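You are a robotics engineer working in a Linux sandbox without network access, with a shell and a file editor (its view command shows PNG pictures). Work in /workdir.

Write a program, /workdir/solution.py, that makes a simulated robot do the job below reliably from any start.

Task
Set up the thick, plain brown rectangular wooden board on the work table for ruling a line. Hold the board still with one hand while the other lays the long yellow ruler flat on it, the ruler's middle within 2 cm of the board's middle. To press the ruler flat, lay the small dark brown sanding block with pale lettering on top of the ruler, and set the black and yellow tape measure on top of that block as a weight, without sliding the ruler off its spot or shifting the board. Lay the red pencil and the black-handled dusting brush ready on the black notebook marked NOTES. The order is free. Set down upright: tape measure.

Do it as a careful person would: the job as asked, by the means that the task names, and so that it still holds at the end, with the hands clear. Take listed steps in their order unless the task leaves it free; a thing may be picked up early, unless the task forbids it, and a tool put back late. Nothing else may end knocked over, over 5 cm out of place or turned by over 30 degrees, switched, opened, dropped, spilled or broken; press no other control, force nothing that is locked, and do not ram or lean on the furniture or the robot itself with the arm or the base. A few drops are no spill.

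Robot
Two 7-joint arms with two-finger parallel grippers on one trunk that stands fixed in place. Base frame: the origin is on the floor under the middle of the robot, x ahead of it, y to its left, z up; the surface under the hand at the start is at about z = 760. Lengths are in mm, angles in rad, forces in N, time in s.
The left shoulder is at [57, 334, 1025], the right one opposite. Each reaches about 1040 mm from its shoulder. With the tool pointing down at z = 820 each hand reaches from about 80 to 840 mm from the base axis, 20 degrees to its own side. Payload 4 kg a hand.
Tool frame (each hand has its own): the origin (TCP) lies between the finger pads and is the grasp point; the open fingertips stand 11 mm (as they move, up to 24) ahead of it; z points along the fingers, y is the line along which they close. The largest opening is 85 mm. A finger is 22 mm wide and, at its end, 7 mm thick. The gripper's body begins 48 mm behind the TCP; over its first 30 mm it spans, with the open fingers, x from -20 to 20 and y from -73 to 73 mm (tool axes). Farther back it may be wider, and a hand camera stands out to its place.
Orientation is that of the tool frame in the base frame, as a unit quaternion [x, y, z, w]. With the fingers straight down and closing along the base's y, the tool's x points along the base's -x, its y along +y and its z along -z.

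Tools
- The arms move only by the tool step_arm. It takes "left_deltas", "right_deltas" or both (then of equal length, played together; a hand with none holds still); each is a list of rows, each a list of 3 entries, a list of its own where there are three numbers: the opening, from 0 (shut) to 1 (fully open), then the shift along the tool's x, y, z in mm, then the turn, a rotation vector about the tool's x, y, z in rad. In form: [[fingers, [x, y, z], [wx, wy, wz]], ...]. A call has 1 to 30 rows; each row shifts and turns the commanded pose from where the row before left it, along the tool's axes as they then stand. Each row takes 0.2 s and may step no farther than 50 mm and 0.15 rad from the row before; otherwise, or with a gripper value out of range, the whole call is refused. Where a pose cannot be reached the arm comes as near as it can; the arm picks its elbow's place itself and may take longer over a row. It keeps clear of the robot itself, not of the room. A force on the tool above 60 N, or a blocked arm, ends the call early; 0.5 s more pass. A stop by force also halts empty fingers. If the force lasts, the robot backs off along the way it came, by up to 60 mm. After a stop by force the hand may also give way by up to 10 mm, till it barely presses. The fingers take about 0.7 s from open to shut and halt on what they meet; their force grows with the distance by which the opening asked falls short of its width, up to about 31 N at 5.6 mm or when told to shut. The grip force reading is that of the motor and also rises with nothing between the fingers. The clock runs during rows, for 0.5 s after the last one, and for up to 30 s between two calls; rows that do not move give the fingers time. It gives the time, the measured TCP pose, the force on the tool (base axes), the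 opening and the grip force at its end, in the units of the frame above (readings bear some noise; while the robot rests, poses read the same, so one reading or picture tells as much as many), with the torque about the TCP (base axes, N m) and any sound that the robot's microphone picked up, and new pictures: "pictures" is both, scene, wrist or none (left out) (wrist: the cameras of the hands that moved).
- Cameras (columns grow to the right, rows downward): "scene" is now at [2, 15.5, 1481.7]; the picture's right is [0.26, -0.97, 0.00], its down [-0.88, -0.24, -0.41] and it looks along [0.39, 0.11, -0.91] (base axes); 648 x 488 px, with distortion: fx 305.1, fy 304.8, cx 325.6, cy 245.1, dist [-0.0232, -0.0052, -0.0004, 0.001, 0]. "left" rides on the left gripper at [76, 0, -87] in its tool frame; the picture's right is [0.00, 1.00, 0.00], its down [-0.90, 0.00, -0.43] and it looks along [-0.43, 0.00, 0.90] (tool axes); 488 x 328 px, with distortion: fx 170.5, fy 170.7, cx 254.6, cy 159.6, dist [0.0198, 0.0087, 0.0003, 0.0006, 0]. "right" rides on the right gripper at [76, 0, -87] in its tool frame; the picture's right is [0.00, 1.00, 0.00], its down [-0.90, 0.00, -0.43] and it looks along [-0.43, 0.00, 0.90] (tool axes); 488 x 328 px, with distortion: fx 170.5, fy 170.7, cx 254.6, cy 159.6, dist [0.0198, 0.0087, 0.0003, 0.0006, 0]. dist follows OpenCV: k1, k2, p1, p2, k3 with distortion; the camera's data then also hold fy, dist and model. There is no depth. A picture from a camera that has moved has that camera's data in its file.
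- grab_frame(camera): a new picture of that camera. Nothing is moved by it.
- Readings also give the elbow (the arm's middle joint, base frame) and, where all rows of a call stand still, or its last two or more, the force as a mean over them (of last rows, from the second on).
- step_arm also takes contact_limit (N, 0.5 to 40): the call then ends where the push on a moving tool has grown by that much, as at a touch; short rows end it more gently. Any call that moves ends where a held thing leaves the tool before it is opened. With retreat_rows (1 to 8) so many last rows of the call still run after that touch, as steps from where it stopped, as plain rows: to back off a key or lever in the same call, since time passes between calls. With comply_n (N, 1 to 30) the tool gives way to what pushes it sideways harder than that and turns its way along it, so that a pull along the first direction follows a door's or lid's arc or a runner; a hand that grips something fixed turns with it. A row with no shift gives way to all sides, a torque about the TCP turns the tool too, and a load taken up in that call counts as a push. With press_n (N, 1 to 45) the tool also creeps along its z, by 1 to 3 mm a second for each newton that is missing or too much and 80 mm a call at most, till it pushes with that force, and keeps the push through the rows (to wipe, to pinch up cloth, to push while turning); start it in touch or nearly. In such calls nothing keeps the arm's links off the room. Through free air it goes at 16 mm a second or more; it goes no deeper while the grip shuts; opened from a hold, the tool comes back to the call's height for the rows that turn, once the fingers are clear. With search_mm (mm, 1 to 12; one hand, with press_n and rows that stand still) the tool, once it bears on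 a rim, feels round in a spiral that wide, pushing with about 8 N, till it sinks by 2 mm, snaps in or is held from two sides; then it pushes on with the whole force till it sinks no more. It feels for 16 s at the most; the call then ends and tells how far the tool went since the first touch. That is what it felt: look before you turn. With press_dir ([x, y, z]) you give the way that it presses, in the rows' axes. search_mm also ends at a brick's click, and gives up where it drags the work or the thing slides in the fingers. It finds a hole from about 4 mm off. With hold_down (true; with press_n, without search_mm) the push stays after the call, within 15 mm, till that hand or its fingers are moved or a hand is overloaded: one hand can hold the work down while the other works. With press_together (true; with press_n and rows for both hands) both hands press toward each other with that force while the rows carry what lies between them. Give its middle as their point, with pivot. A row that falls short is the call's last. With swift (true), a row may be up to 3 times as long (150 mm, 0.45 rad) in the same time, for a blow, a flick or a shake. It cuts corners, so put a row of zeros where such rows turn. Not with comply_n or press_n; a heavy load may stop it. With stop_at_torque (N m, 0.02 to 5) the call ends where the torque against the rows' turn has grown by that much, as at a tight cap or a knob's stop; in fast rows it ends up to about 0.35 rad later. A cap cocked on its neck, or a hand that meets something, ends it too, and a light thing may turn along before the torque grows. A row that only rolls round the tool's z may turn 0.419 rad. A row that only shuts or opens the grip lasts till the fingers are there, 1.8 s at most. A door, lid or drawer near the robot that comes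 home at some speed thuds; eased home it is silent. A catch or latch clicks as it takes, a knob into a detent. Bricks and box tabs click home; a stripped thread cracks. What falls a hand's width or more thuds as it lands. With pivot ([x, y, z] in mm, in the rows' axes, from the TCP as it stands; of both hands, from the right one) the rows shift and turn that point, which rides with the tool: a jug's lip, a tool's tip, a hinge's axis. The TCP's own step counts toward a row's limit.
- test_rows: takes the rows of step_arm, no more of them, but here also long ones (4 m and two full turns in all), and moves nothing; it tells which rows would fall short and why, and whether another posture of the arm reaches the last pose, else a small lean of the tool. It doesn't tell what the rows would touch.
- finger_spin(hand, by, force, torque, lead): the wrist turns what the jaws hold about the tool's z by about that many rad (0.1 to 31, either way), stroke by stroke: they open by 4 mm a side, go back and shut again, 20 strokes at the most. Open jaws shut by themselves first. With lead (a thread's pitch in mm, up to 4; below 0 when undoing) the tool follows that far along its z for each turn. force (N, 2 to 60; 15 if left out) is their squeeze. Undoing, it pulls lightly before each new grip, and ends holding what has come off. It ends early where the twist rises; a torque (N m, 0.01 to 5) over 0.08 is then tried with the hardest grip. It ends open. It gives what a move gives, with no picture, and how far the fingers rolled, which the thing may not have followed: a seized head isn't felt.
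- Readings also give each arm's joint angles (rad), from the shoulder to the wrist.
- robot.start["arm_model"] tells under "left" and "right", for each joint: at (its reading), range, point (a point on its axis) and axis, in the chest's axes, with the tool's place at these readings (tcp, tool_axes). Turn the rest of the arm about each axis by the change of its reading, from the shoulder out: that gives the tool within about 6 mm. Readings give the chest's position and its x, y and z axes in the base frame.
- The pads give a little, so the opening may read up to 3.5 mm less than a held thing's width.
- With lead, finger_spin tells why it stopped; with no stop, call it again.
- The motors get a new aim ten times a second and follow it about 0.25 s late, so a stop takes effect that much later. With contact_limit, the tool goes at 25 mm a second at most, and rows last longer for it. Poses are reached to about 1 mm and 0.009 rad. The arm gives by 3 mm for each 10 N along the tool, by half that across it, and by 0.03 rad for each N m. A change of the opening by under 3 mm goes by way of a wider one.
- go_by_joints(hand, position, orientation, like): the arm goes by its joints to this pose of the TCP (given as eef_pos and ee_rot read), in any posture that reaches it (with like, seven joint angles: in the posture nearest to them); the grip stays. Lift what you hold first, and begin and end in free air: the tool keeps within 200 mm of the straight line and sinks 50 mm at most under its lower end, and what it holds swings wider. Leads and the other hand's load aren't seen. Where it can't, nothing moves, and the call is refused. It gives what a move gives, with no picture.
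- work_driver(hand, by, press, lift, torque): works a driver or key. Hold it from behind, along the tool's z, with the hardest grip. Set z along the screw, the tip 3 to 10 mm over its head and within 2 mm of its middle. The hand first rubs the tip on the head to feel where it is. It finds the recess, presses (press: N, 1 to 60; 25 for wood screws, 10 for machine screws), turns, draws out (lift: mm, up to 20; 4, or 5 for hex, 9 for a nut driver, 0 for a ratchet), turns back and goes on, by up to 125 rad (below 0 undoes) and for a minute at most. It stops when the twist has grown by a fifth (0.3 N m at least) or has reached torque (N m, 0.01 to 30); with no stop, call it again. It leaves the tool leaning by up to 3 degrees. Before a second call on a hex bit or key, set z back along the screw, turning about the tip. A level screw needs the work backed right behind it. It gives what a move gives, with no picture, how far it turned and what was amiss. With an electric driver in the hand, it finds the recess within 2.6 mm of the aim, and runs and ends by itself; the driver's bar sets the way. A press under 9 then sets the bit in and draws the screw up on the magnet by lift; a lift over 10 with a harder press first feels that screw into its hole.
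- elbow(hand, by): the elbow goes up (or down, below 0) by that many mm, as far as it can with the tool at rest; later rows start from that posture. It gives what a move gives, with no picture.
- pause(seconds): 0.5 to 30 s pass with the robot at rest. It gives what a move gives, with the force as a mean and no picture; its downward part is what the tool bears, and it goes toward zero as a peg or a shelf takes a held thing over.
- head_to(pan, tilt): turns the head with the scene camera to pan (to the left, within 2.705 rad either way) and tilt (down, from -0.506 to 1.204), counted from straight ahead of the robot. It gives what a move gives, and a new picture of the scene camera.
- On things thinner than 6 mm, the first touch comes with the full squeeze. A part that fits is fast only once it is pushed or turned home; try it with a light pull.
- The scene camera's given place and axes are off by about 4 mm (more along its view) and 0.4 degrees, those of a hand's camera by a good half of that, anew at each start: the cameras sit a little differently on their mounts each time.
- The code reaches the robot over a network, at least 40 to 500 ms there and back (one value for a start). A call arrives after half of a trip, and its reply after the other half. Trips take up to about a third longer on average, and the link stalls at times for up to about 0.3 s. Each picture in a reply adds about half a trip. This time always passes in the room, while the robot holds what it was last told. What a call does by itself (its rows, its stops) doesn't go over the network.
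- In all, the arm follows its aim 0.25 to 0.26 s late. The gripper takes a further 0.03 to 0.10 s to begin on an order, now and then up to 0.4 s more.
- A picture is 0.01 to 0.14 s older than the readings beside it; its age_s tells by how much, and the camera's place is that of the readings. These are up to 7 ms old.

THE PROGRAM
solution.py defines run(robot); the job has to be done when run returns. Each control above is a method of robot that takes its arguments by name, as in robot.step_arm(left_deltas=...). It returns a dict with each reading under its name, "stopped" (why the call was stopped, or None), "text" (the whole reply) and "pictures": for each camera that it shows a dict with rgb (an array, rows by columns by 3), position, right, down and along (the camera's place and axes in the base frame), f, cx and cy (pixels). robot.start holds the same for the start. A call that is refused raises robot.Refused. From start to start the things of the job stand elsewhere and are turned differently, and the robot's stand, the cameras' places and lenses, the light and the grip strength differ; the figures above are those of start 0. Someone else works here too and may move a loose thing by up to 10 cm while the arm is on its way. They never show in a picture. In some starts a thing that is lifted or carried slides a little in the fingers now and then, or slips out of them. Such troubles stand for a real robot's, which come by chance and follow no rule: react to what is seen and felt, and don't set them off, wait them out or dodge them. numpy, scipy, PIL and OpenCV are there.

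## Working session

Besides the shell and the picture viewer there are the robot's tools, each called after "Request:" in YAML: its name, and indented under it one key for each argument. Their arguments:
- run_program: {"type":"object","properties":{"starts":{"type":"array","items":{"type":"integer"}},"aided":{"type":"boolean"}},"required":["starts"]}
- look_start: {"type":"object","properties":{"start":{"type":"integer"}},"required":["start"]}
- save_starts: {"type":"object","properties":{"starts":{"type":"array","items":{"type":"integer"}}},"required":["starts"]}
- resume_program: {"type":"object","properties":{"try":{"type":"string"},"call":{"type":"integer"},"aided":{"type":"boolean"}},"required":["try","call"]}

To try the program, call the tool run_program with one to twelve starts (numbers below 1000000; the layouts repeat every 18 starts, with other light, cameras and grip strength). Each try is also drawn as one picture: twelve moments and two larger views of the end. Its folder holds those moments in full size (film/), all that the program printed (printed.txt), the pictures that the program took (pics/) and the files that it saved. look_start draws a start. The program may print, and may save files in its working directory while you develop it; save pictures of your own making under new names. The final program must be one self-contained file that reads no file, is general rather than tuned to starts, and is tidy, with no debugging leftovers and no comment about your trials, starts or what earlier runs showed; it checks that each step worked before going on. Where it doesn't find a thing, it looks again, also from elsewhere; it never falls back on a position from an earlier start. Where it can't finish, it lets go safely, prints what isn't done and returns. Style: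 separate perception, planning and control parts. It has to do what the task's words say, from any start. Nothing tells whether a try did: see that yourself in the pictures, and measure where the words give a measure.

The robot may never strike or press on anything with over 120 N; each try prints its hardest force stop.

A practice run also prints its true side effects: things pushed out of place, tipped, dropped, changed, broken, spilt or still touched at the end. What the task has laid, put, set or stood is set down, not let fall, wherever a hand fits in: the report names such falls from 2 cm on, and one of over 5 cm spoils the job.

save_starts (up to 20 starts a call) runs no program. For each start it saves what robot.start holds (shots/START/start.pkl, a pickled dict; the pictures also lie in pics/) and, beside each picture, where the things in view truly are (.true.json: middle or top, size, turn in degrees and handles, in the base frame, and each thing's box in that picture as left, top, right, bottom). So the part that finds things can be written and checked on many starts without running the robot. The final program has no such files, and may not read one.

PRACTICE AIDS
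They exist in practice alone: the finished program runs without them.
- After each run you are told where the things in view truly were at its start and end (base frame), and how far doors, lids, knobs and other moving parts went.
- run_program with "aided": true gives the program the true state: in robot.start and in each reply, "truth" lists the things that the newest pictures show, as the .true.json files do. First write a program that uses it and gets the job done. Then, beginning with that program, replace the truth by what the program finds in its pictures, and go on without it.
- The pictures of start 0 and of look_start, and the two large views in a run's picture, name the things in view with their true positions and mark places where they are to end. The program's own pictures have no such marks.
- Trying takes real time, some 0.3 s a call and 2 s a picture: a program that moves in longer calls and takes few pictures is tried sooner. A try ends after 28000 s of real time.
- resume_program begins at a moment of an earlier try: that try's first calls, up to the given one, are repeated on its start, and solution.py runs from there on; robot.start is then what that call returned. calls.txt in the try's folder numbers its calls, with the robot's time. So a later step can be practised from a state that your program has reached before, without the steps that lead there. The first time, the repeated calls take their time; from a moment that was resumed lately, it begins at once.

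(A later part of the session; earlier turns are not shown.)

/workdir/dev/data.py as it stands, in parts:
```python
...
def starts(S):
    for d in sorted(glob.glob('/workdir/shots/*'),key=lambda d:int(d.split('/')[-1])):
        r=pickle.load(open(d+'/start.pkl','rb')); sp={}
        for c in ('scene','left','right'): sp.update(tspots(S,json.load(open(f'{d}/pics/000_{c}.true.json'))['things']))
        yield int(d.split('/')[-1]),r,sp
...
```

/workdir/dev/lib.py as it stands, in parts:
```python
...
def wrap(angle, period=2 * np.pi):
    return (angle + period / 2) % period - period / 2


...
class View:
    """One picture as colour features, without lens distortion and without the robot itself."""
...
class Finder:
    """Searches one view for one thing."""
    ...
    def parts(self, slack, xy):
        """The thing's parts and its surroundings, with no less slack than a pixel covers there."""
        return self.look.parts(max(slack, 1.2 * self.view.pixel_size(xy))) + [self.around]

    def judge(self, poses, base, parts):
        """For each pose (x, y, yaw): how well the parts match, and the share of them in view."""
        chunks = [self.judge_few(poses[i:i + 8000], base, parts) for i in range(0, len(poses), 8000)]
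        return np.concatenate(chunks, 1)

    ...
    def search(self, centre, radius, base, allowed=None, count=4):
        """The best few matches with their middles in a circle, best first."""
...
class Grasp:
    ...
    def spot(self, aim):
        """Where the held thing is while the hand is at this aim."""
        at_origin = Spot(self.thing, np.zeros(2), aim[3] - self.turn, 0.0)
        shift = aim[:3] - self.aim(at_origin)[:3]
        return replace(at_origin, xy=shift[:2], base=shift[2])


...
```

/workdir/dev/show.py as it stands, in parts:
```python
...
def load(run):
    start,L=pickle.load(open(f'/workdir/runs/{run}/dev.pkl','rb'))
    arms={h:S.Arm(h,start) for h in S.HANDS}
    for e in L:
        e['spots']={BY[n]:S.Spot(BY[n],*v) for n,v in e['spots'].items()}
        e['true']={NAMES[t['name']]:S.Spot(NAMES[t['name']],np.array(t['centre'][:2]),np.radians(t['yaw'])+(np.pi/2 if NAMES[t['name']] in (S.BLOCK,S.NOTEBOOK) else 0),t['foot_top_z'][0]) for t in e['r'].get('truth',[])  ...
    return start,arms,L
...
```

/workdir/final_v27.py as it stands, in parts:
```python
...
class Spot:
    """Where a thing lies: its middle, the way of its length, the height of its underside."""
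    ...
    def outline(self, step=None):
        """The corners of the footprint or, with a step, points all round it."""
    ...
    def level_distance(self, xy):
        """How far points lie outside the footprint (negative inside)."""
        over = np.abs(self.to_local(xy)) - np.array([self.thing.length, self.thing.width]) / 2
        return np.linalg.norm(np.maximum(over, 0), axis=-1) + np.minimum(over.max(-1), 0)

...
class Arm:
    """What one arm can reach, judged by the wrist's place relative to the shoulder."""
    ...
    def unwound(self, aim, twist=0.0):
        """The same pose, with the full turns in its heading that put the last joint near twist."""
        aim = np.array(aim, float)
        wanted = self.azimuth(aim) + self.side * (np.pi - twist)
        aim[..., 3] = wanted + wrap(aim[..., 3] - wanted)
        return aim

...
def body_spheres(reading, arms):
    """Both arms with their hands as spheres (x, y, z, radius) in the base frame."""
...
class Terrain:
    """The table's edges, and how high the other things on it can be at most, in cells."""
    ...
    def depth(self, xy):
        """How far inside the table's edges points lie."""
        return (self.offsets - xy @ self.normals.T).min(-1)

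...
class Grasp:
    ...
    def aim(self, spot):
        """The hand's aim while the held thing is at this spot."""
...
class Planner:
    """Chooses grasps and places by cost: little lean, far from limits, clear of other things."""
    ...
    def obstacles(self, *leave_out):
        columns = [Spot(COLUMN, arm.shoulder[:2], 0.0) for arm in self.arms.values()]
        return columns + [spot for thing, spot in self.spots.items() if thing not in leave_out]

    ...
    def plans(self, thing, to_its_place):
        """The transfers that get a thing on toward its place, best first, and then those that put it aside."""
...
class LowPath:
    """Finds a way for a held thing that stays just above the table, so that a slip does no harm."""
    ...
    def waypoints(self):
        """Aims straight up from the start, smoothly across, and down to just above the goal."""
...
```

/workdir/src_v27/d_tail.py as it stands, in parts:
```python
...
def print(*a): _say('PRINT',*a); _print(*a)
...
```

```bash
cd /workdir; head -5 runs/047_start1030/calls.txt | cut -c1-300; ls runs/047_start1030/pics | wc -l; ls runs/047_start1030/pics | grep png | tr '\n' ' '; cat dev/mont.py; cat dev/track.py | head -40
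```

```text
1 3.9 s step_arm
2 7.6 s step_arm
3 11.6 s step_arm
4 15.4 s step_arm
5 16.9 s head_to
246
000_left.png 000_right.png 000_scene.png 007_scene.png 008_scene.png 012_left.png 015_left.png 024_left.png 031_left.png 035_left.png 038_left.png 047_left.png 054_left.png 058_left.png 061_left.png 072_left.png 080_right.png 087_left.png 090_left.png 092_left.png 109_right.png 116_right.png 123_left.png 126_left.png 128_left.png 142_right.png 148_right.png 154_left.png 157_left.png 162_right.png 168_right.png 175_left.png 177_left.png 182_right.png 188_right.png 195_left.png 197_left.png 202_right.png 208_right.png 215_left.png 217_left.png 222_right.png 228_right.png 234_left.png 236_left.png 242_right.png 247_right.png 254_left.png 256_left.png 261_right.png 267_right.png 273_left.png 275_left.png 281_right.png 286_right.png 293_left.png 295_left.png 300_right.png 306_right.png 312_left.png 314_left.png 319_right.png 325_right.png 331_left.png 333_left.png 338_right.png 344_right.png 350_left.png 352_left.png 357_right.png 363_right.png 369_left.png 371_left.png 376_right.png 382_right.png 388_left.png 390_left.png 395_right.png 401_right.png 407_left.png 409_left.png 414_right.png 420_right.png 426_left.png 428_left.png 433_right.png 438_right.png 445_left.png 447_left.png 452_right.png 457_right.png 464_left.png 466_left.png 471_right.png 476_right.png 482_left.png 484_left.png 490_right.png 495_right.png 501_left.png 503_left.png 505_left.png 527_right.png 534_right.png 540_left.png 542_left.png 544_left.png 557_right.png 563_left.png 569_right.png 571_right.png 573_right.png 585_right.png 591_right.png 594_right.png 602_right.png 608_right.png 612_left.png 614_left.png 618_left.png 625_left.png 627_scene.png 628_scene.png import sys,cv2,numpy as np,os
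def mont(files,out,cols=3,scale=1.0,labels=None):
    ims=[]
    for i,f in enumerate(files):
        im=cv2.imread(f) if isinstance(f,str) else f.copy()
        if scale!=1: im=cv2.resize(im,None,fx=scale,fy=scale,interpolation=cv2.INTER_CUBIC if scale>1 else cv2.INTER_AREA)
        lab=labels[i] if labels else (os.path.basename(f)[:-4] if isinstance(f,str) else '')
        cv2.putText(im,lab,(3,im.shape[0]-6),0,0.45,(0,255,0),1)
        ims.append(im)
    h=max(i.shape[0] for i in ims); w=max(i.shape[1] for i in ims)
    rows=(len(ims)+cols-1)//cols
    M=np.zeros((rows*h,cols*w,3),np.uint8)
    for i,im in enumerate(ims): M[i//cols*h:i//cols*h+im.shape[0],i%cols*w:i%cols*w+im.shape[1]]=im
    cv2.imwrite(out,M)
if __name__=='__main__':
    mont(sys.argv[4:],sys.argv[1],int(sys.argv[2]),float(sys.argv[3]))
"""track.py run thing x y yaw: where each of a run's pictures shows a thing."""
import sys,glob,json,os; sys.path[:0]=['/workdir/dev']
import lib as S, numpy as np, cv2
run,name=sys.argv[1:3]; thing={t.name:t for t in S.LOOKS}[name]; xy=np.array(sys.argv[3:5],float)
for f in sorted(glob.glob(f'/workdir/runs/{run}/pics/*.png')):
    p=json.load(open(f[:-4]+'.json')); p['rgb']=cv2.imread(f)[...,::-1].copy()
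    p.setdefault('f',p.get('fx'))
    v=S.View(p,np.array([[0,0,5000.,1]]))
    s=S.Finder(v,thing).search(xy,110,760.,count=2)[0]
    if s.seen>0.6 and s.fit>0.7: print(os.path.basename(f)[:-4],s.spot.xy.round(),round(np.degrees(S.wrap(s.spot.yaw,np.pi))),f'seen {s.seen:.2f} fit {s.fit:.2f}')
```

```bash
cd /workdir; P=runs/047_start1030/pics; python3 dev/mont.py /tmp/m1.png 4 0.8 $P/087_left.png $P/090_left.png $P/092_left.png $P/116_right.png $P/123_left.png $P/126_left.png $P/128_left.png $P/148_right.png $P/154_left.png $P/157_left.png $P/175_left.png $P/177_left.png $P/501_left.png $P/503_left.png $P/505_left.png $P/527_right.png $P/540_left.png $P/542_left.png $P/544_left.png $P/557_right.png; awk '{printf "%s:%s:%s ", $1,$2,substr($4,1,5)}' runs/047_start1030/calls.txt | fold -w 4000 | head -c 200; echo; sed -n '440,520p' runs/047_start1030/calls.txt | awk '{printf "%s:%s:%s ", $1,$2,substr($4,1,5)}'
```

```text
1:3.9:step_ 2:7.6:step_ 3:11.6:step_ 4:15.4:step_ 5:16.9:head_ 6:17.2:grab_ 7:30.0:test_ 8:34.6:step_ 9:34.9:grab_ 10:37.2:step_ 11:37.5:grab_ 12:40.4:step_ 13:41.8:step_ 14:44.0:step_ 15:44.9:step_ 1
440:1015.0:test_ 441:1015.3:test_ 442:1021.1:step_ 443:1021.3:grab_ 444:1025.0:step_ 445:1027.1:step_ 446:1030.1:step_ 447:1032.4:step_ 448:1036.4:step_ 449:1036.7:grab_ 450:1039.5:step_ 451:1039.8:grab_ 452:1042.9:step_ 453:1043.2:grab_ 454:1045.6:step_ 455:1047.0:step_ 456:1049.3:step_ 457:1050.3:step_ 458:1051.9:step_ 459:1057.1:step_ 460:1059.4:step_ 461:1061.0:step_ 462:1067.4:step_ 463:1073.8:step_ 464:1080.2:step_ 465:1086.5:step_ 466:1091.2:step_ 467:1092.4:step_ 468:1093.8:step_ 469:1095.2:step_ 470:1098.4:step_ 471:1099.8:step_ 472:1100.3:test_ 473:1103.4:step_ 474:1103.7:grab_ 475:1113.6:step_ 476:1113.8:test_ 477:1114.1:test_ 478:1118.2:step_ 479:1122.1:step_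 480:1122.3:grab_ 481:1125.2:step_ 482:1127.4:step_ 483:1130.5:step_ 484:1132.9:step_ 485:1136.2:step_ 486:1136.5:grab_ 487:1138.8:step_ 488:1139.1:grab_ 489:1141.4:step_ 490:1141.6:grab_ 491:1144.5:step_ 492:1145.9:step_ 493:1148.3:step_ 494:1149.4:step_ 495:1150.8:step_ 496:1156.2:step_ 497:1161.4:step_ 498:1162.8:step_ 499:1166.7:step_ 500:1168.3:step_ 501:1168.6:test_ 502:1173.6:step_ 503:1173.8:grab_ 504:1182.0:step_ 505:1182.3:test_ 506:1182.5:test_ 507:1186.0:step_ 508:1186.3:grab_ 509:1188.8:step_ 510:1191.0:step_ 511:1193.7:step_ 512:1196.1:step_ 513:1201.4:step_ 514:1201.6:grab_ 515:1203.7:step_ 516:1204.0:grab_ 517:1206.3:step_ 518:1206.5:grab_ 519:1209.3:step_ 520:1210.7:step_ 
```

View /tmp/m1.png

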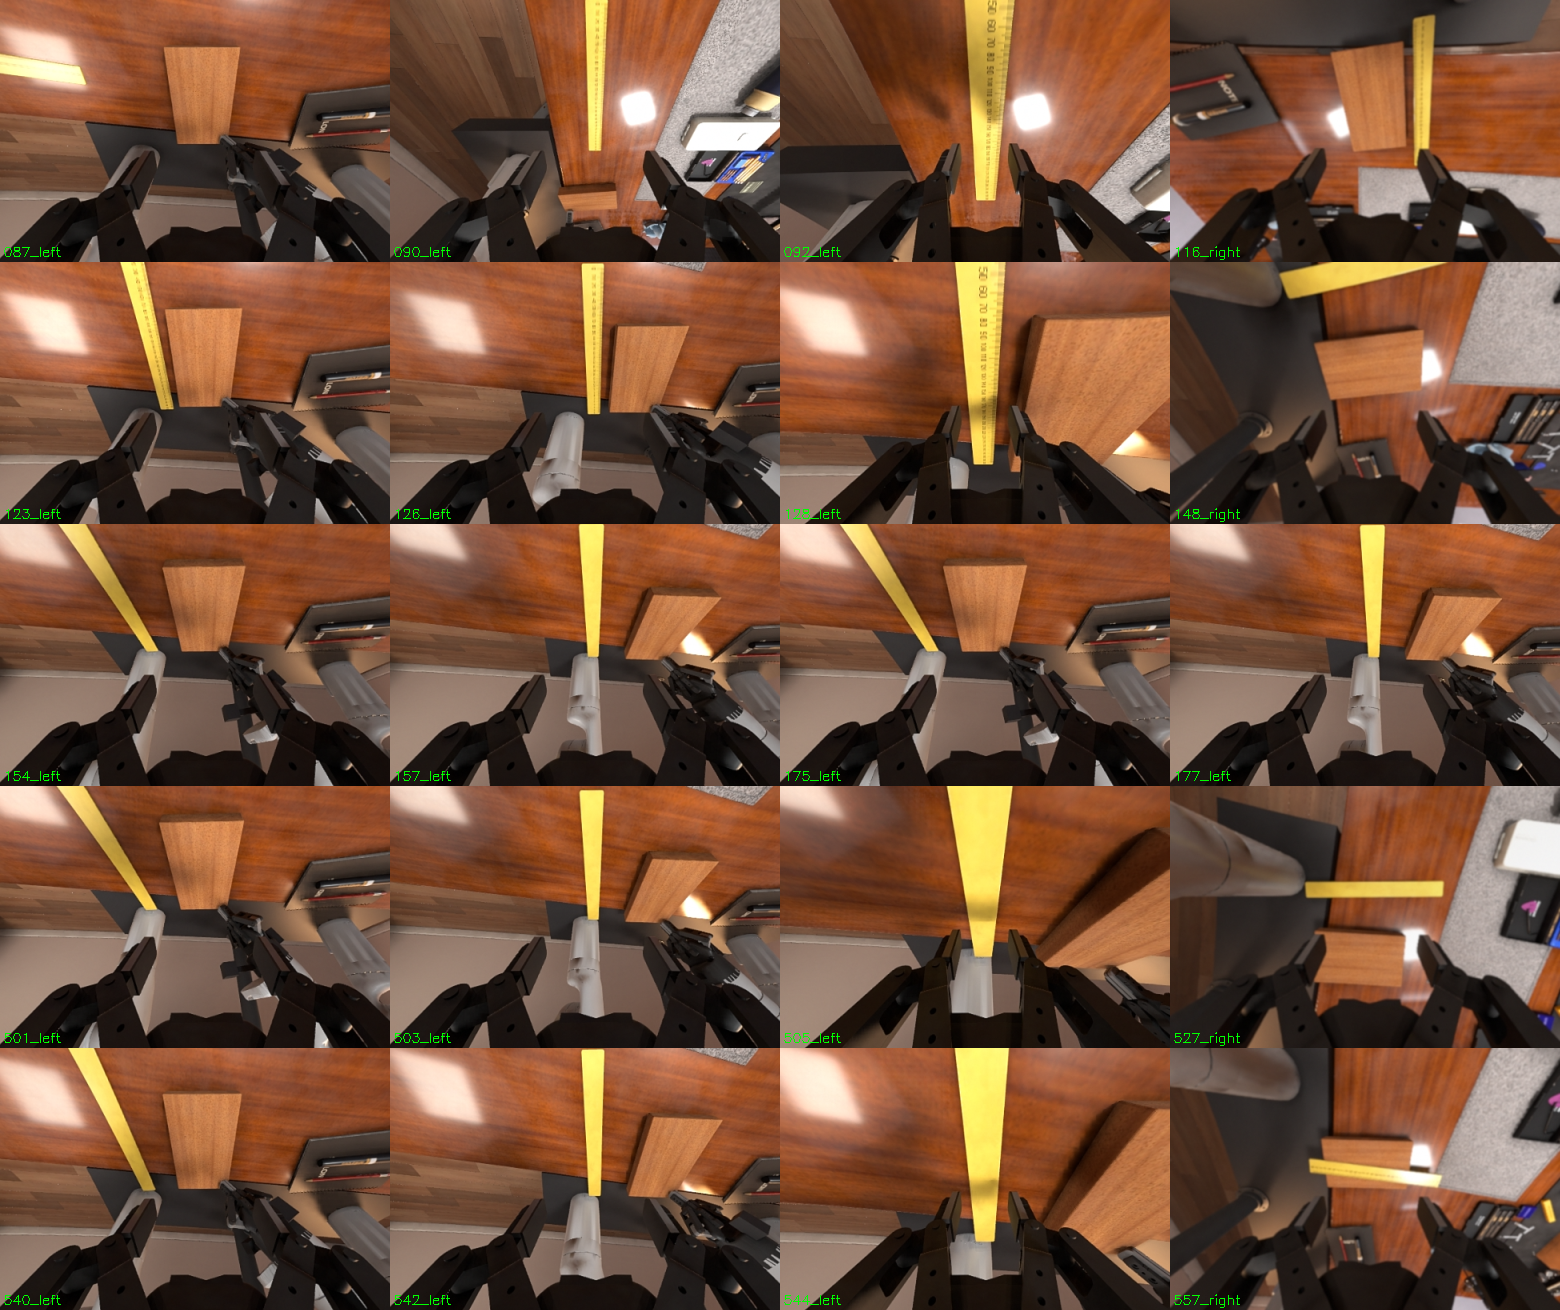

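```bash
cd /workdir; cat dev/lib.py | head -20; cat runs/047_start1030/pics/157_left.json; cat > /tmp/t1.py <<'E'
import sys,glob,json,os; sys.path[:0]=['/workdir/dev']
import lib as S, numpy as np, cv2
np.set_printoptions(suppress=True,precision=2,linewidth=200)
for n in ['148_right','154_left','157_left','162_right','177_left','484_left','490_right','503_left','505_left','527_right','542_left']:
    f=f'/workdir/runs/047_start1030/pics/{n}.png'
    p=json.load(open(f[:-4]+'.json')); p['rgb']=cv2.imread(f)[...,::-1].copy()
    p.setdefault('f',p.get('fx'))
    v=S.View(p,np.array([[0,0,5000.,1]]))
    F=S.Finder(v,S.RULER)
    s=F.search(np.array([300,330.]),150,760.,count=2)[0]
    print(n,np.round(p['position']),s.spot.xy.round(),round(np.degrees(S.wrap(s.spot.yaw,np.pi))),f'score {s.score:.2f} seen {s.seen:.2f} fit {s.fit:.2f}')
    print('   ',[tuple(F.judge(np.array([[*s.spot.xy,s.spot.yaw]]),760.,[pt])[:,0].round(2).tolist()) for pt in F.parts(2.5,s.spot.xy)])
E
python3 /tmp/t1.py; ls runs/047_start1030/film
```

```text
"""Sets up a board for ruling a line, and lays a pencil and a brush on a notebook.

The parts are: the model of things and robot, perception, planning, control, and the job
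that ties them together. Lengths are in mm, angles in rad, places in the base frame.
"""
from collections import Counter
from contextlib import suppress
from dataclasses import dataclass, field, replace
from functools import partial
from itertools import product

import cv2
import numpy as np
from scipy.ndimage import gaussian_filter1d
from scipy.sparse import csr_matrix
from scipy.sparse.csgraph import dijkstra
from scipy.spatial.transform import Rotation

# ======================================================================================
# Model: the things of the job and the robot's body
{"position": [474.5, 376.8, 1011.0], "right": [0.1804, -0.9836, 0.0043], "down": [-0.5873, -0.1041, 0.8027], "along": [-0.789, -0.1474, -0.5964], "f": 170.5, "cx": 254.6, "cy": 159.6, "fy": 170.7, "dist": [0.0198, 0.0087, 0.0003, 0.0006, 0], "model": "radial", "age_s": 0.038}148_right [ 270.  256. 1048.] [273. 336.] 10 score 0.68 seen 0.56 fit 0.94
    [(0.82, 0.67), (0.75, 0.56), (0.94, 0.89), (1.0, 1.0), (0.57, 0.22), (0.45, 0.0), (1.0, 1.0), (0.45, 0.0), (0.55, 0.61)]
154_left [ 454.  201. 1007.] [270. 343.] 10 score 0.79 seen 0.72 fit 0.98
    [(1.0, 1.0), (0.94, 0.89), (0.94, 0.89), (0.97, 1.0), (0.94, 0.89), (0.45, 0.0), (1.0, 1.0), (0.45, 0.0), (0.74, 0.78)]
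157_left [ 474.  377. 1011.] [271. 341.] 11 score 0.80 seen 0.78 fit 0.94
    [(1.0, 1.0), (1.0, 1.0), (1.0, 1.0), (0.99, 1.0), (1.0, 1.0), (0.45, 0.0), (0.96, 1.0), (0.45, 0.0), (0.67, 0.78)]
162_right [ 271.  329. 1072.] [270. 340.] 11 score 0.93 seen 1.00 fit 0.93
    [(1.0, 1.0), (1.0, 1.0), (1.0, 1.0), (0.99, 1.0), (1.0, 1.0), (1.0, 1.0), (1.0, 1.0), (1.0, 1.0), (0.71, 1.0)]
177_left [ 474.  376. 1012.] [271. 342.] 10 score 0.81 seen 0.81 fit 0.93
    [(1.0, 1.0), (1.0, 1.0), (1.0, 1.0), (0.91, 1.0), (1.0, 1.0), (0.45, 0.0), (0.93, 1.0), (0.45, 0.0), (0.67, 0.78)]
484_left [ 474.  373. 1013.] [270. 341.] 11 score 0.79 seen 0.77 fit 0.94
    [(1.0, 1.0), (1.0, 1.0), (1.0, 1.0), (0.94, 1.0), (1.0, 1.0), (0.45, 0.0), (1.0, 1.0), (0.45, 0.0), (0.67, 0.78)]
490_right [ 273.  328. 1071.] [270. 340.] 11 score 0.93 seen 1.00 fit 0.93
    [(1.0, 1.0), (1.0, 1.0), (1.0, 1.0), (1.0, 1.0), (1.0, 1.0), (1.0, 1.0), (1.0, 1.0), (1.0, 1.0), (0.7, 1.0)]
503_left [ 477.  377. 1014.] [272. 342.] 10 score 0.85 seen 0.88 fit 0.93
    [(1.0, 1.0), (1.0, 1.0), (1.0, 1.0), (0.95, 1.0), (1.0, 1.0), (1.0, 1.0), (0.81, 1.0), (0.72, 0.5), (0.67, 0.78)]
505_left [382. 359. 860.] [267. 340.] 11 score 0.75 seen 0.70 fit 0.93
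    [(1.0, 1.0), (0.9, 0.81), (0.88, 0.78), (0.82, 1.0), (0.88, 0.78), (0.45, 0.0), (1.0, 1.0), (0.45, 0.0), (0.61, 0.67)]
527_right [ 273.  326. 1073.] [271. 336.] 11 score 0.93 seen 1.00 fit 0.93
    [(1.0, 1.0), (1.0, 1.0), (1.0, 1.0), (1.0, 1.0), (1.0, 1.0), (1.0, 1.0), (1.0, 1.0), (1.0, 1.0), (0.71, 1.0)]
542_left [ 413.  365. 1038.] [272. 338.] 11 score 0.80 seen 0.85 fit 0.89
    [(1.0, 1.0), (1.0, 1.0), (1.0, 1.0), (1.0, 1.0), (1.0, 1.0), (1.0, 1.0), (0.78, 1.0), (0.45, 0.0), (0.67, 0.78)]
00_0s.png
01_37s.png
02_91s.png
03_146s.png
04_233s.png
05_328s.png
06_517s.png
07_726s.png
08_901s.png
09_1059s.png
10_1311s.png
11_1321s.png
```

View /workdir/runs/047_start1030/film/09_1059s.png

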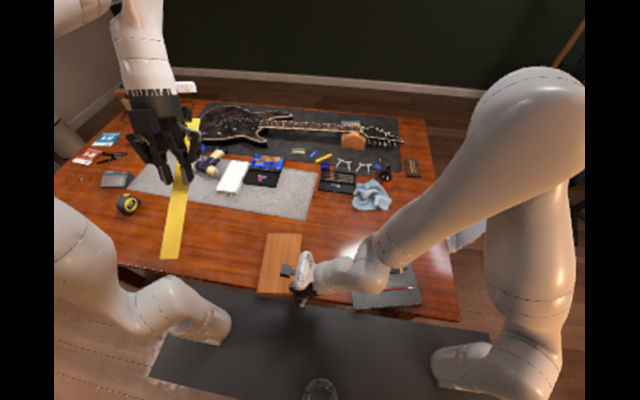

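```bash
cd /workdir; cat dev/build.sh; cat dev/mock.py; ls shots | head -80 | tr '\n' ' '; ls dev
```

```text
#!/bin/sh
# build.sh [final]
cd /workdir; cat src/p1_model.py src/p2_perception.py src/p3_planning.py src/p4_control.py src/p5_job.py > dev/lib.py
if [ "$1" = final ]; then cp dev/lib.py solution.py; else cat dev/lib.py src/d_tail.py > solution.py; fi
python3 -c "import ast;ast.parse(open('solution.py').read())"
"""mock.py trouble starts...: the job's logic on a crude kinematic stand-in with perfect sight."""
import sys,types,time; sys.path[:0]=['/workdir/dev']
import numpy as np
from dataclasses import replace
from scipy.spatial.transform import Rotation as R
from data import starts
S=types.ModuleType('S'); sys.modules['S']=S; exec(compile(open('/workdir/solution.py').read(),'solution.py','exec'),S.__dict__)
trouble=float(sys.argv[1])
class Mock:
    class Refused(Exception): pass
    def __init__(m,r,sp,seed):
        m.start=r; m.r=dict(r); m.sp=dict(sp); m.held=None; m.rng=np.random.default_rng(seed); m.arms={h:S.Arm(h,r) for h in S.HANDS}; m.mingap=1e9
        m.p={h:np.array(r[h+'_eef_pos'],float) for h in S.HANDS}; m.R={h:R.from_quat(r[h+'_ee_rot']).as_matrix() for h in S.HANDS}; m.w={h:85. for h in S.HANDS}; m.f={h:0 for h in S.HANDS}
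    def aim(m,h):
        a,b,c=R.from_matrix(m.R[h]*[-1,1,-1]).as_euler('ZXY'); return np.array([*m.p[h],a,-c,b])
    def reply(m,stopped=None,dt=0.5):
        m.r['clock']+=dt
        for h in S.HANDS:
            j=np.zeros(7); j[6]=m.arms[h].twist(m.aim(h))
            m.r.update({h+'_eef_pos':m.p[h].copy(),h+'_ee_rot':R.from_matrix(m.R[h]).as_quat(),h+'_width':m.w[h],h+'_joint angles':j,h+'_contact_force':[0,0,m.f[h]],h+'_mean force':[0,0,m.f[h]]})
        return {**m.r,'stopped':stopped,'text':''}
    def level(m,xy,but=()): return max([760]+[s.top for t,s in m.sp.items() if t not in but and s.level_distance(xy)<0])
    def drop(m):
        t=m.held[1]; s=m.sp[t]; m.sp[t]=replace(s,base=m.level(s.xy,[t])); m.held=None
        if s.base-m.sp[t].base>10: print('   [fell',t.name,round(s.base-m.sp[t].base),']')
    def step_arm(m,contact_limit=None,press_n=None,**k):
        h='left' if 'left_deltas' in k else 'right'; rows=k[h+'_deltas']; assert 1<=len(rows)<=30; m.f[h]=press_n or 0
        if press_n and len(rows)>8:
            tip=m.p[h]+S.tip_length(0)*m.R[h][:,2]; d=m.R[h]@np.sum([r[1] for r in rows],0)
            for t,s in list(m.sp.items()):
                if t in S.STYLES and s.level_distance(tip[:2])<0: m.sp[t]=replace(s,xy=s.xy+d[:2]); print('   [dragged',t.name,']')
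        for g,d,w in rows:
            assert np.linalg.norm(d)<=50 and np.linalg.norm(w)<=0.15,(d,w)
            m.p[h]+=m.R[h]@d; m.R[h]=m.R[h]@R.from_rotvec(w).as_matrix(); o=S.OTHER[h]
            gap=S.sphere_gaps(m.arms[h].spheres(m.aim(h),S.hand_spheres(m.w[h])),m.arms[o].spheres(m.aim(o),S.hand_spheres(m.w[o])))
            if gap<0<m.mingap: import traceback; print('GAP',h,m.aim(h).round(1),m.aim(o).round(1),[f.name for f in traceback.extract_stack() if f.name!='new'])
            m.mingap=min(m.mingap,gap)
            tip=m.p[h]+S.tip_length(m.w[h])*m.R[h][:,2]; low=tip[2]-11*abs(m.R[h][2,0])-(m.w[h]/2+7)*abs(m.R[h][2,1])
            if m.held and m.held[0]==h:
                _,t,off,turn=m.held; c=m.p[h]+m.R[h]@off; m.sp[t]=S.Spot(t,c[:2],m.aim(h)[3]+turn,c[2])
                if g>0: m.drop(); m.w[h]=85*g
                elif m.rng.random()<trouble*0.02 and c[2]>765: m.drop(); m.w[h]=0; return m.reply('left the tool')
                elif contact_limit and d[2]>0 and c[2]<m.level(c[:2],[t]): m.p[h][2]+=m.level(c[:2],[t])-c[2]; return m.reply('touch')
                continue
            near=[t for t,s in m.sp.items() if t in S.STYLES and s.level_distance(tip[:2])<3 and s.base-6<low<s.top-1]
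            if g==0 and m.w[h]>0 and near:
                t=near[-1]; s=m.sp[t]; m.held=(h,t,m.R[h].T@([*s.xy,s.base]-m.p[h]),s.yaw-m.aim(h)[3]); m.w[h]=S.STYLES[t].width; continue
            m.w[h]=85*g; ground=max(m.level(tip[:2]+e*(m.w[h]/2+3)*m.R[h][:2,1]) for e in (-1,1))
            if contact_limit and low<ground: m.p[h][2]+=ground-low; return m.reply('touch')
        if not m.held and m.rng.random()<trouble*0.03:
            t=S.THINGS[m.rng.integers(7)]; s=m.sp[t]; n=replace(s,xy=s.xy+S.direction(m.rng.uniform(0,7))*m.rng.uniform(45,100))
            if s.base==760 and m.job.scene.terrain and m.job.scene.terrain.depth(n.outline()).min()>10 and t is not S.BLOCK and t is not S.BRUSH and all(o.level_distance(np.vstack([q.outline(step=8) for q in (s,n)])).min()>8 and s.level_distance(o.xy)>0 for u,o in m.sp.items() if u is not t): m.sp[t]=n; print('   [moved',t.name,']')
        return m.reply(dt=0.2*len(rows)+0.7)
    def test_rows(m,**k): return {}
    def pause(m,seconds): return m.reply()
    def head_to(m,**k): return m.reply()
    def go_by_joints(m,**k): return m.reply()
    def grab_frame(m,camera): return {**m.reply(),'pictures':{camera:m.start['pictures'][camera]}}
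for n,r,sp in starts(S):
    if str(n) not in sys.argv[2:]: continue
    m=Mock(r,sp,n); v=S.View(r['pictures']['scene'],S.body_spheres(r,m.arms))
    if not hasattr(S,'T0'): S.T0=S.Terrain
    T=S.T0(v,sp.values()); T.doubtful&=(T.cells-sp[S.BOARD].xy)@-T.normals[T.offsets.argmin()]>200; T.solid[~T.doubtful&(T.depth(T.cells)>0)]=0; T.clear_up=lambda *a:None
    S.Terrain=lambda *a:T; S.Rig.view=lambda s,c:v
    S.Scene.nearby=lambda s,v,t,held=():S.Sighting(m.sp[t],0.9,1) if np.linalg.norm(m.sp[t].xy-s.spots[t].xy)<150 else S.Sighting(s.spots[t],0.3,1)
    S.Scene.in_any_form=S.Scene.unmoved=S.Scene.nearby
    S.Scene.anywhere=lambda s,v,t:S.Sighting(m.sp[t],0.9,1)
    t0=time.process_time(); m.job=job=S.Job(m)
    if hasattr(S,'_ST'): S._ST['job']=job; S._TXT.clear()
    job.run(); sc=S.Scene(); sc.spots=m.sp
    print(n,'OK' if all(sc.in_place(t) for t in S.GOES_ON) else 'FAILED',f"clock {m.r['clock']:.0f} cpu {time.process_time()-t0:.0f} least gap {m.mingap:.0f}",flush=True)
    if not all(sc.in_place(t) for t in S.GOES_ON): print({t.name:(s.xy.round().tolist(),round(np.degrees(s.yaw)),s.base,t in S.GOES_ON and bool(sc.in_place(t))) for t,s in m.sp.items()}); print('\n'.join(l for l in S._TXT if 'PLAN' in l or 'PRINT' in l or 'touch' in l)[-1800:])
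0 1 10 11 12 13 14 15 16 17 18 19 2 20 21 22 23 24 25 26 27 28 29 3 30 31 32 33 34 35 36 37 4 5 6 7 8 9 base.py
brief.py
build.sh
cam.py
crops.py
data.py
ed.py
ev_block.py
ev_board.py
ev_held.py
ev_hold.py
ev_mask.py
ev_near.py
ev_path.py
ev_phantom.py
ev_reach.py
ev_ruler.py
ev_scene.py
ev_slide.py
ev_tape.py
ev_terrain.py
ev_topple.py
ev_wrist.py
ev_yaw.py
held.py
held_tape.pkl
lib.py
mock.py
mont.py
odd.py
paths.py
plantest.py
show.py
sum.sh
summ.py
track.py
```

```bash
cd /workdir; cat dev/data.py; cat dev/ev_path.py; cat > dev/ev_column.py <<'E'
"""ev_column.py file: the ruler's way from beside the column."""
import sys,types; sys.path[:0]=['/workdir/dev']
import numpy as np
from dataclasses import replace
from data import starts
S=types.ModuleType('S'); sys.modules['S']=S; exec(compile(open(sys.argv[1]).read(),'x','exec'),S.__dict__)
np.set_printoptions(suppress=True,precision=2,linewidth=200)
for n,r,sp in starts(S):
    if n!=4: continue
    arms={h:S.Arm(h,r) for h in S.HANDS}; print(arms['left'].shoulder, sp[S.BOARD].xy)
    v=S.View(r['pictures']['scene'],S.body_spheres(r,arms)); T=S.Terrain(v,sp.values())
    T.doubtful&=(T.cells-sp[S.BOARD].xy)@-T.normals[T.offsets.argmin()]>200; T.solid[~T.doubtful&(T.depth(T.cells)>0)]=0
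    for x in (290,280,271,260,245):
        sp[S.RULER]=S.Spot(S.RULER,np.array([x,341.]),np.radians(11))
        P=S.Planner(arms,sp,T); t=next(P.plans(S.RULER,True)); g=t.grasp
        w=S.LowPath(P,g,arms[g.hand].unwound(g.aim(sp[g.thing])),t.target,t.hold).waypoints()
        col=[o for o in P.obstacles() if o.thing is S.COLUMN]
        gaps=[min(c.level_distance(g.spot(a).outline(step=10)).min() for c in col) for a in w]
        print(x,g.thing.name,g.hand,g.tilt,g.along,'top',round(max(g.spot(a).base for a in w)-760),'gap first',round(gaps[0]),'least',round(min(gaps)),'n',len(w))
E
python3 dev/ev_column.py final_v27.py
```

```text
"""Dataset of (picture, reading, truth spots) for perception work."""
import pickle,glob,json,sys,numpy as np
sys.path.insert(0,'/workdir/dev')
NAMES={'mahogany blank':'BOARD','notebook':'NOTEBOOK','ruler':'RULER','sanding block':'BLOCK','tape measure':'TAPE','pencil':'PENCIL','dusting brush':'BRUSH'}
def tspots(S,truth):
    out={}
    for t in truth:
        if t['name'] in NAMES:
            th=getattr(S,NAMES[t['name']])
            yaw=np.radians(t['yaw'])+(np.pi/2 if th in (S.BLOCK,S.NOTEBOOK) else 0)
            out[th]=S.Spot(th,np.array(t['centre'][:2]),yaw,t['foot_top_z'][0] if t['foot_top_z'][0]>762 else 760.)
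    return out
def starts(S):
    for d in sorted(glob.glob('/workdir/shots/*'),key=lambda d:int(d.split('/')[-1])):
        r=pickle.load(open(d+'/start.pkl','rb')); sp={}
        for c in ('scene','left','right'): sp.update(tspots(S,json.load(open(f'{d}/pics/000_{c}.true.json'))['things']))
        yield int(d.split('/')[-1]),r,sp
def logs(S,pat='*'):
    for f in sorted(glob.glob(f'/workdir/runs/{pat}/log.pkl')):
        L=pickle.load(open(f,'rb'))
        if not isinstance(L[0],tuple) or 'truth' not in L[0][2]: continue
        sp={}; out=[]
        for tag,name,r,held in L:
            now=tspots(S,r['truth']); sp={**sp,**now}
            out.append(dict(run=f.split('/')[-2],tag=tag,thing=getattr(S,NAMES.get(name,''),None) or next((t for t in S.THINGS if t.name==name),None),r=r,spots=sp,seen=set(now),held=held or {}))
        yield out
import sys,time; sys.path[:0]=['/workdir/dev']
import lib as S, numpy as np, cv2
from data import *; from mont import mont
from ev_terrain import draw
ims=[]
for L in logs(S,sys.argv[1]):
    arms={h:S.Arm(h,L[0]['r']) for h in S.HANDS}
    e=next(e for e in L if e['tag']=='survey'); v=S.View(e['r']['pictures']['scene'],S.body_spheres(e['r'],arms))
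    sc=S.Scene(); sc.spots.update(e['spots']); T=S.Terrain(v,e['spots'].values())
    for x in L:
        if x['tag']=='hover' and x['thing'] in (S.PENCIL,S.NOTEBOOK,S.BLOCK,S.BRUSH): T.clear_up(S.View(list(x['r']['pictures'].values())[0],S.body_spheres(x['r'],arms)),x['spots'].values())
    P=S.Planner(arms,sc,T); K=5
    H=T.heights(); im=np.full(H.shape+(3,),60,np.uint8); im[T.on_table]=220; im[H>0]=np.uint8(190-H[H>0,None]*[0.9,0.9,0.4])
    im=cv2.resize(im,None,fx=K,fy=K,interpolation=cv2.INTER_NEAREST)
    px=lambda xy:((np.asarray(xy)-T.CORNER)[...,::-1]/T.CELL*K+K/2).astype(np.int32)
    for q in sc.spots.values(): cv2.polylines(im,[px(q.outline())],True,(0,0,0))
    line=e['run']
    for th in S.GOES_ON:
        t0=time.process_time(); tr=P.plans(th)[0]; t1=time.process_time(); g=tr.grasp; a=arms[g.hand].unwound(g.aim(sc.spots[th])); holder=None
        if tr.hold is not None:
            sp=S.hand_spheres(0); holder=np.column_stack([S.place_spheres(tr.hold,sp),sp[:,3]])
            for c in holder[[0,20,21,22,23,27]]: cv2.circle(im,px(c[:2]).tolist(),int(c[3]/8*K),(200,0,200))
        W=np.array(S.LowPath(P,g,a,tr.target,holder).waypoints()); t2=time.process_time()
        sp=[g.spot(w) for w in W]
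        for i,q in enumerate(sp):
            col=cv2.applyColorMap(np.uint8([[np.clip((q.base-760)*2,0,255)]]),cv2.COLORMAP_TURBO)[0,0].tolist()
            cv2.circle(im,px(q.xy).tolist(),2,col,-1)
            if th is S.RULER and i%14==0: cv2.line(im,*px(q.to_base([[-156,0],[156,0]])).tolist(),col)
        cv2.polylines(im,[px(tr.target.outline())],True,(0,120,0))
        line+=f" | {th.name[:4]} {g.hand[0]} c{tr.cost:.1f} h{max(q.base for q in sp)-760:.0f} {t1-t0:.1f}+{t2-t1:.1f}s"
        sc.spots[th]=tr.target
    print(line); ims.append(im[180:760,310:1060][::-1,::-1].copy())
mont(ims,'/workdir/view/a.png',3,0.85)
[  59.8  330.  1024.8] [269. 179.]
290 ruler left 0.48 0 top 74 gap first 19 least 19 n 40
280 ruler left 0.48 0 top 414 gap first 9 least 9 n 41
271 ruler left 0.48 0 top 414 gap first 0 least 0 n 44
260 ruler left 0.48 0 top 414 gap first -11 least -11 n 45
245 ruler left 0.48 0 top 414 gap first -26 least -26 n 48
```

```bash
cd /workdir; for s in 1032 1033 1035 1038; do echo == $s; cat runs/047_start$s/printed.txt; ls runs/047_start$s/pics | grep png | sed 's/.png//' | tr '\n' ' '; echo; done
```

```text
== 1032
Setback: the ruler slipped out of the fingers.
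Setback: the ruler slipped out of the fingers.
Setback: the fingers met the ruler.
Setback: the fingers met the ruler.
Done.
000_left 000_right 000_scene 007_scene 008_scene 012_right 015_right 023_right 031_right 036_left 039_left 048_left 055_left 059_left 062_left 074_left 082_right 089_left 092_left 094_left 111_right 117_right 124_left 126_left 128_left 143_right 149_right 155_left 158_left 160_left 167_right 173_right 180_left 182_left 184_left 191_right 194_right 204_right 209_right 216_left 218_left 220_left 233_left 239_right 241_right 250_right 256_right 260_left 262_left 268_left 274_left 277_scene 278_scene 
== 1033
Setback: the fingers did not meet the board.
Done.
000_left 000_right 000_scene 007_scene 008_scene 012_left 015_left 024_left 031_left 035_left 038_left 047_left 054_left 060_right 069_right 075_right 083_left 086_left 088_left 102_left 109_right 111_right 121_right 127_right 132_left 134_left 139_left 146_left 148_scene 149_scene 
== 1035
Setback: the fingers did not close on the pencil.
Setback: the ruler slipped out of the fingers.
Setback: the ruler slipped out of the fingers.
Setback: the fingers did not close on the ruler.
Setback: the sanding block does not seem to lie in its place.
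Done.
000_left 000_right 000_scene 007_scene 008_scene 012_right 015_right 027_right 032_left 035_left 044_left 051_left 055_left 058_left 068_left 076_left 080_left 083_left 094_left 100_right 107_left 110_left 112_left 127_right 133_right 140_left 142_left 144_left 159_right 165_right 172_left 174_left 176_left 189_right 195_right 202_left 204_left 206_left 219_left 224_right 227_right 235_right 242_right 245_right 249_left 251_left 256_left 262_left 265_scene 266_scene 
== 1038
Setback: the pencil has moved.
Setback: the fingers did not close on the ruler.
Done.
000_left 000_right 000_scene 007_scene 008_scene 013_left 015_left 020_left 023_left 026_left 035_left 042_left 046_left 049_left 058_left 065_left 069_left 072_left 083_left 089_right 097_left 099_left 101_left 115_right 121_left 128_right 130_right 133_right 146_right 153_right 155_right 165_right 171_right 176_left 178_left 183_left 189_left 192_scene 193_scene 
```

```bash
cd /workdir; P=runs/047_start1032/pics; Q=runs/047_start1035/pics; R=runs/047_start1038/pics; python3 dev/mont.py /tmp/m1.png 4 0.8 $P/149_right.png $P/158_left.png $P/160_left.png $P/167_right.png $P/182_left.png $P/184_left.png $P/191_right.png $P/194_right.png $P/204_right.png $P/218_left.png $P/220_left.png $P/233_left.png $Q/174_left.png $Q/176_left.png $Q/189_right.png $Q/206_left.png $R/099_left.png $R/101_left.png $R/115_right.png $R/133_right.png
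```

```text
(no output)
```

View /tmp/m1.png

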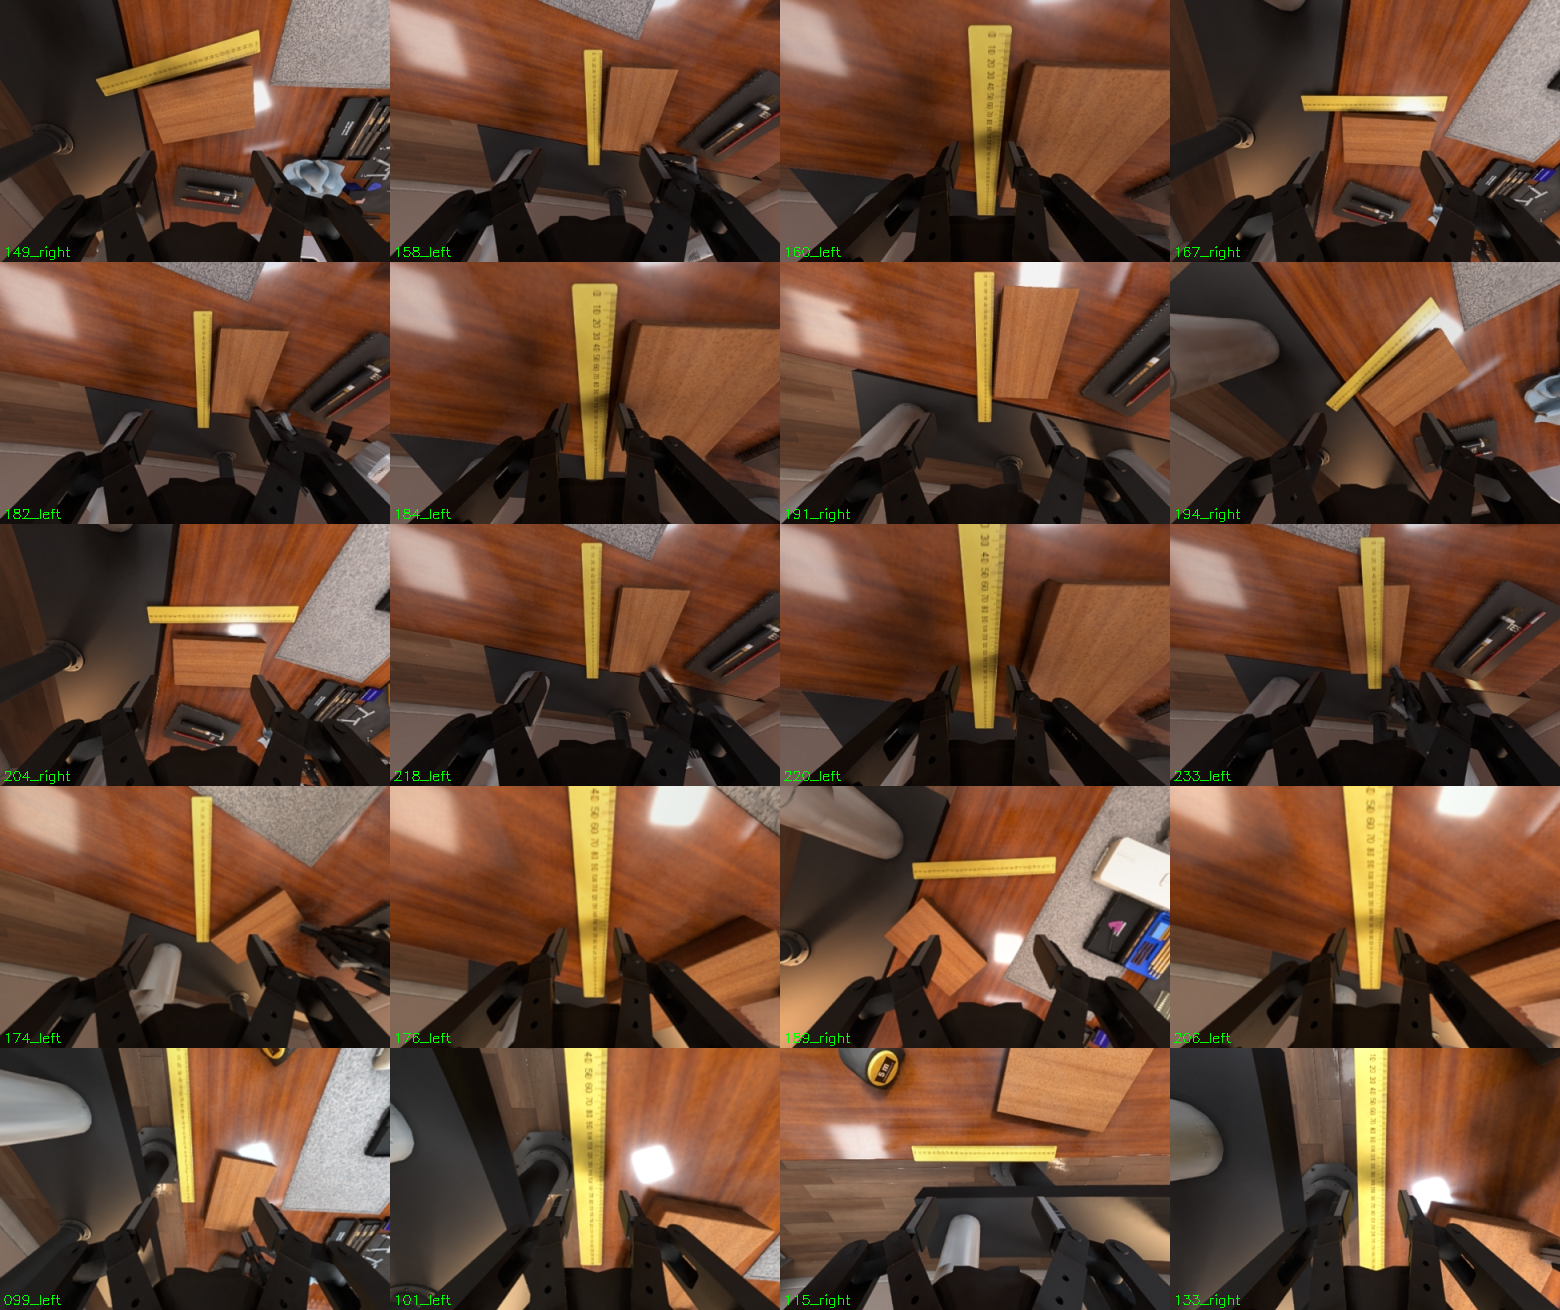

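```bash
cd /workdir; R=runs/047_start1038/pics; python3 dev/mont.py /tmp/m1.png 3 1.0 $R/008_scene.png $R/097_left.png $R/099_left.png $R/101_left.png $R/121_left.png $R/128_right.png; python3 dev/track.py 047_start1038 ruler 200 250; sed -n '70,112p' runs/047_start1038/calls.txt | awk '{printf "%s:%s:%s ", $1,$2,substr($4,1,5)}'; python3 - <<'E'
import sys; sys.path[:0]=['/workdir/dev']
import lib as S, numpy as np
from data import starts
for n,r,sp in starts(S):
    if n<18:
        arms={h:S.Arm(h,r) for h in S.HANDS}
        v=S.View(r['pictures']['scene'],S.body_spheres(r,arms)); T=S.Terrain(v,sp.values())
        q=sp[S.RULER]; print(n,q.xy.round(),round(np.degrees(q.yaw)),'depth mid',round(T.depth(q.xy)),'least',round(T.depth(q.outline()).min()))
E
```

```text
000_scene [303. 267.] 90 seen 1.00 fit 1.00
007_scene [303. 267.] 90 seen 1.00 fit 1.00
008_scene [303. 267.] 90 seen 1.00 fit 1.00
069_left [295. 268.] -90 seen 0.68 fit 0.89
072_left [296. 267.] 90 seen 0.66 fit 0.90
083_left [297. 268.] 90 seen 0.71 fit 0.90
089_right [298. 266.] -90 seen 1.00 fit 0.95
099_left [298. 269.] 90 seen 0.77 fit 0.89
101_left [299. 270.] -90 seen 0.72 fit 0.86
115_right [294. 268.] 89 seen 1.00 fit 0.91
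128_right [295. 268.] 90 seen 0.66 fit 0.93
130_right [294. 269.] 89 seen 1.00 fit 0.94
133_right [295. 311.] 89 seen 0.70 fit 0.89
70:148.9:grab_ 71:151.3:step_ 72:153.5:step_ 73:156.0:step_ 74:158.3:step_ 75:162.6:step_ 76:162.8:grab_ 77:165.6:step_ 78:165.8:grab_ 79:168.0:step_ 80:168.2:grab_ 81:170.6:step_ 82:171.9:step_ 83:173.6:step_ 84:174.6:step_ 85:176.1:step_ 86:177.8:step_ 87:179.4:step_ 88:183.5:step_ 89:184.8:step_ 90:185.0:test_ 91:188.8:step_ 92:188.9:grab_ 93:198.7:step_ 94:198.9:test_ 95:199.1:test_ 96:202.7:step_ 97:202.9:grab_ 98:205.5:step_ 99:207.8:step_ 100:211.1:step_ 101:213.4:step_ 102:218.2:step_ 103:218.4:grab_ 104:221.3:step_ 105:221.5:grab_ 106:223.7:step_ 107:223.9:grab_ 108:226.3:step_ 109:227.6:step_ 110:230.3:step_ 111:231.2:step_ 112:232.8:step_ 0 [226. 494.] -90 depth mid 56 least 38
1 [418. 381.] -90 depth mid 137 least 118
2 [306. 521.] -90 depth mid 136 least 119
3 [276. 382.] -90 depth mid 106 least 89
4 [289. 564.] -90 depth mid 119 least 102
5 [246. 437.] -90 depth mid 28 least 11
6 [351. 556.] -90 depth mid 181 least 164
7 [283. 403.] -90 depth mid 113 least 96
8 [848. 497.] -135 depth mid 34 least -13
9 [219. 538.] -90 depth mid 40 least 22
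10 [309. 332.] -90 depth mid 36 least 18
11 [427. 482.] -90 depth mid 257 least 240
12 [297. 269.] -90 depth mid 35 least 18
13 [438. 380.] -90 depth mid 169 least 150
14 [430. 577.] -90 depth mid 259 least 241
15 [316. 375.] -90 depth mid 45 least 27
16 [278. 337.] -90 depth mid 67 least 49
17 [259. 567.] -90 depth mid 85 least 68
```

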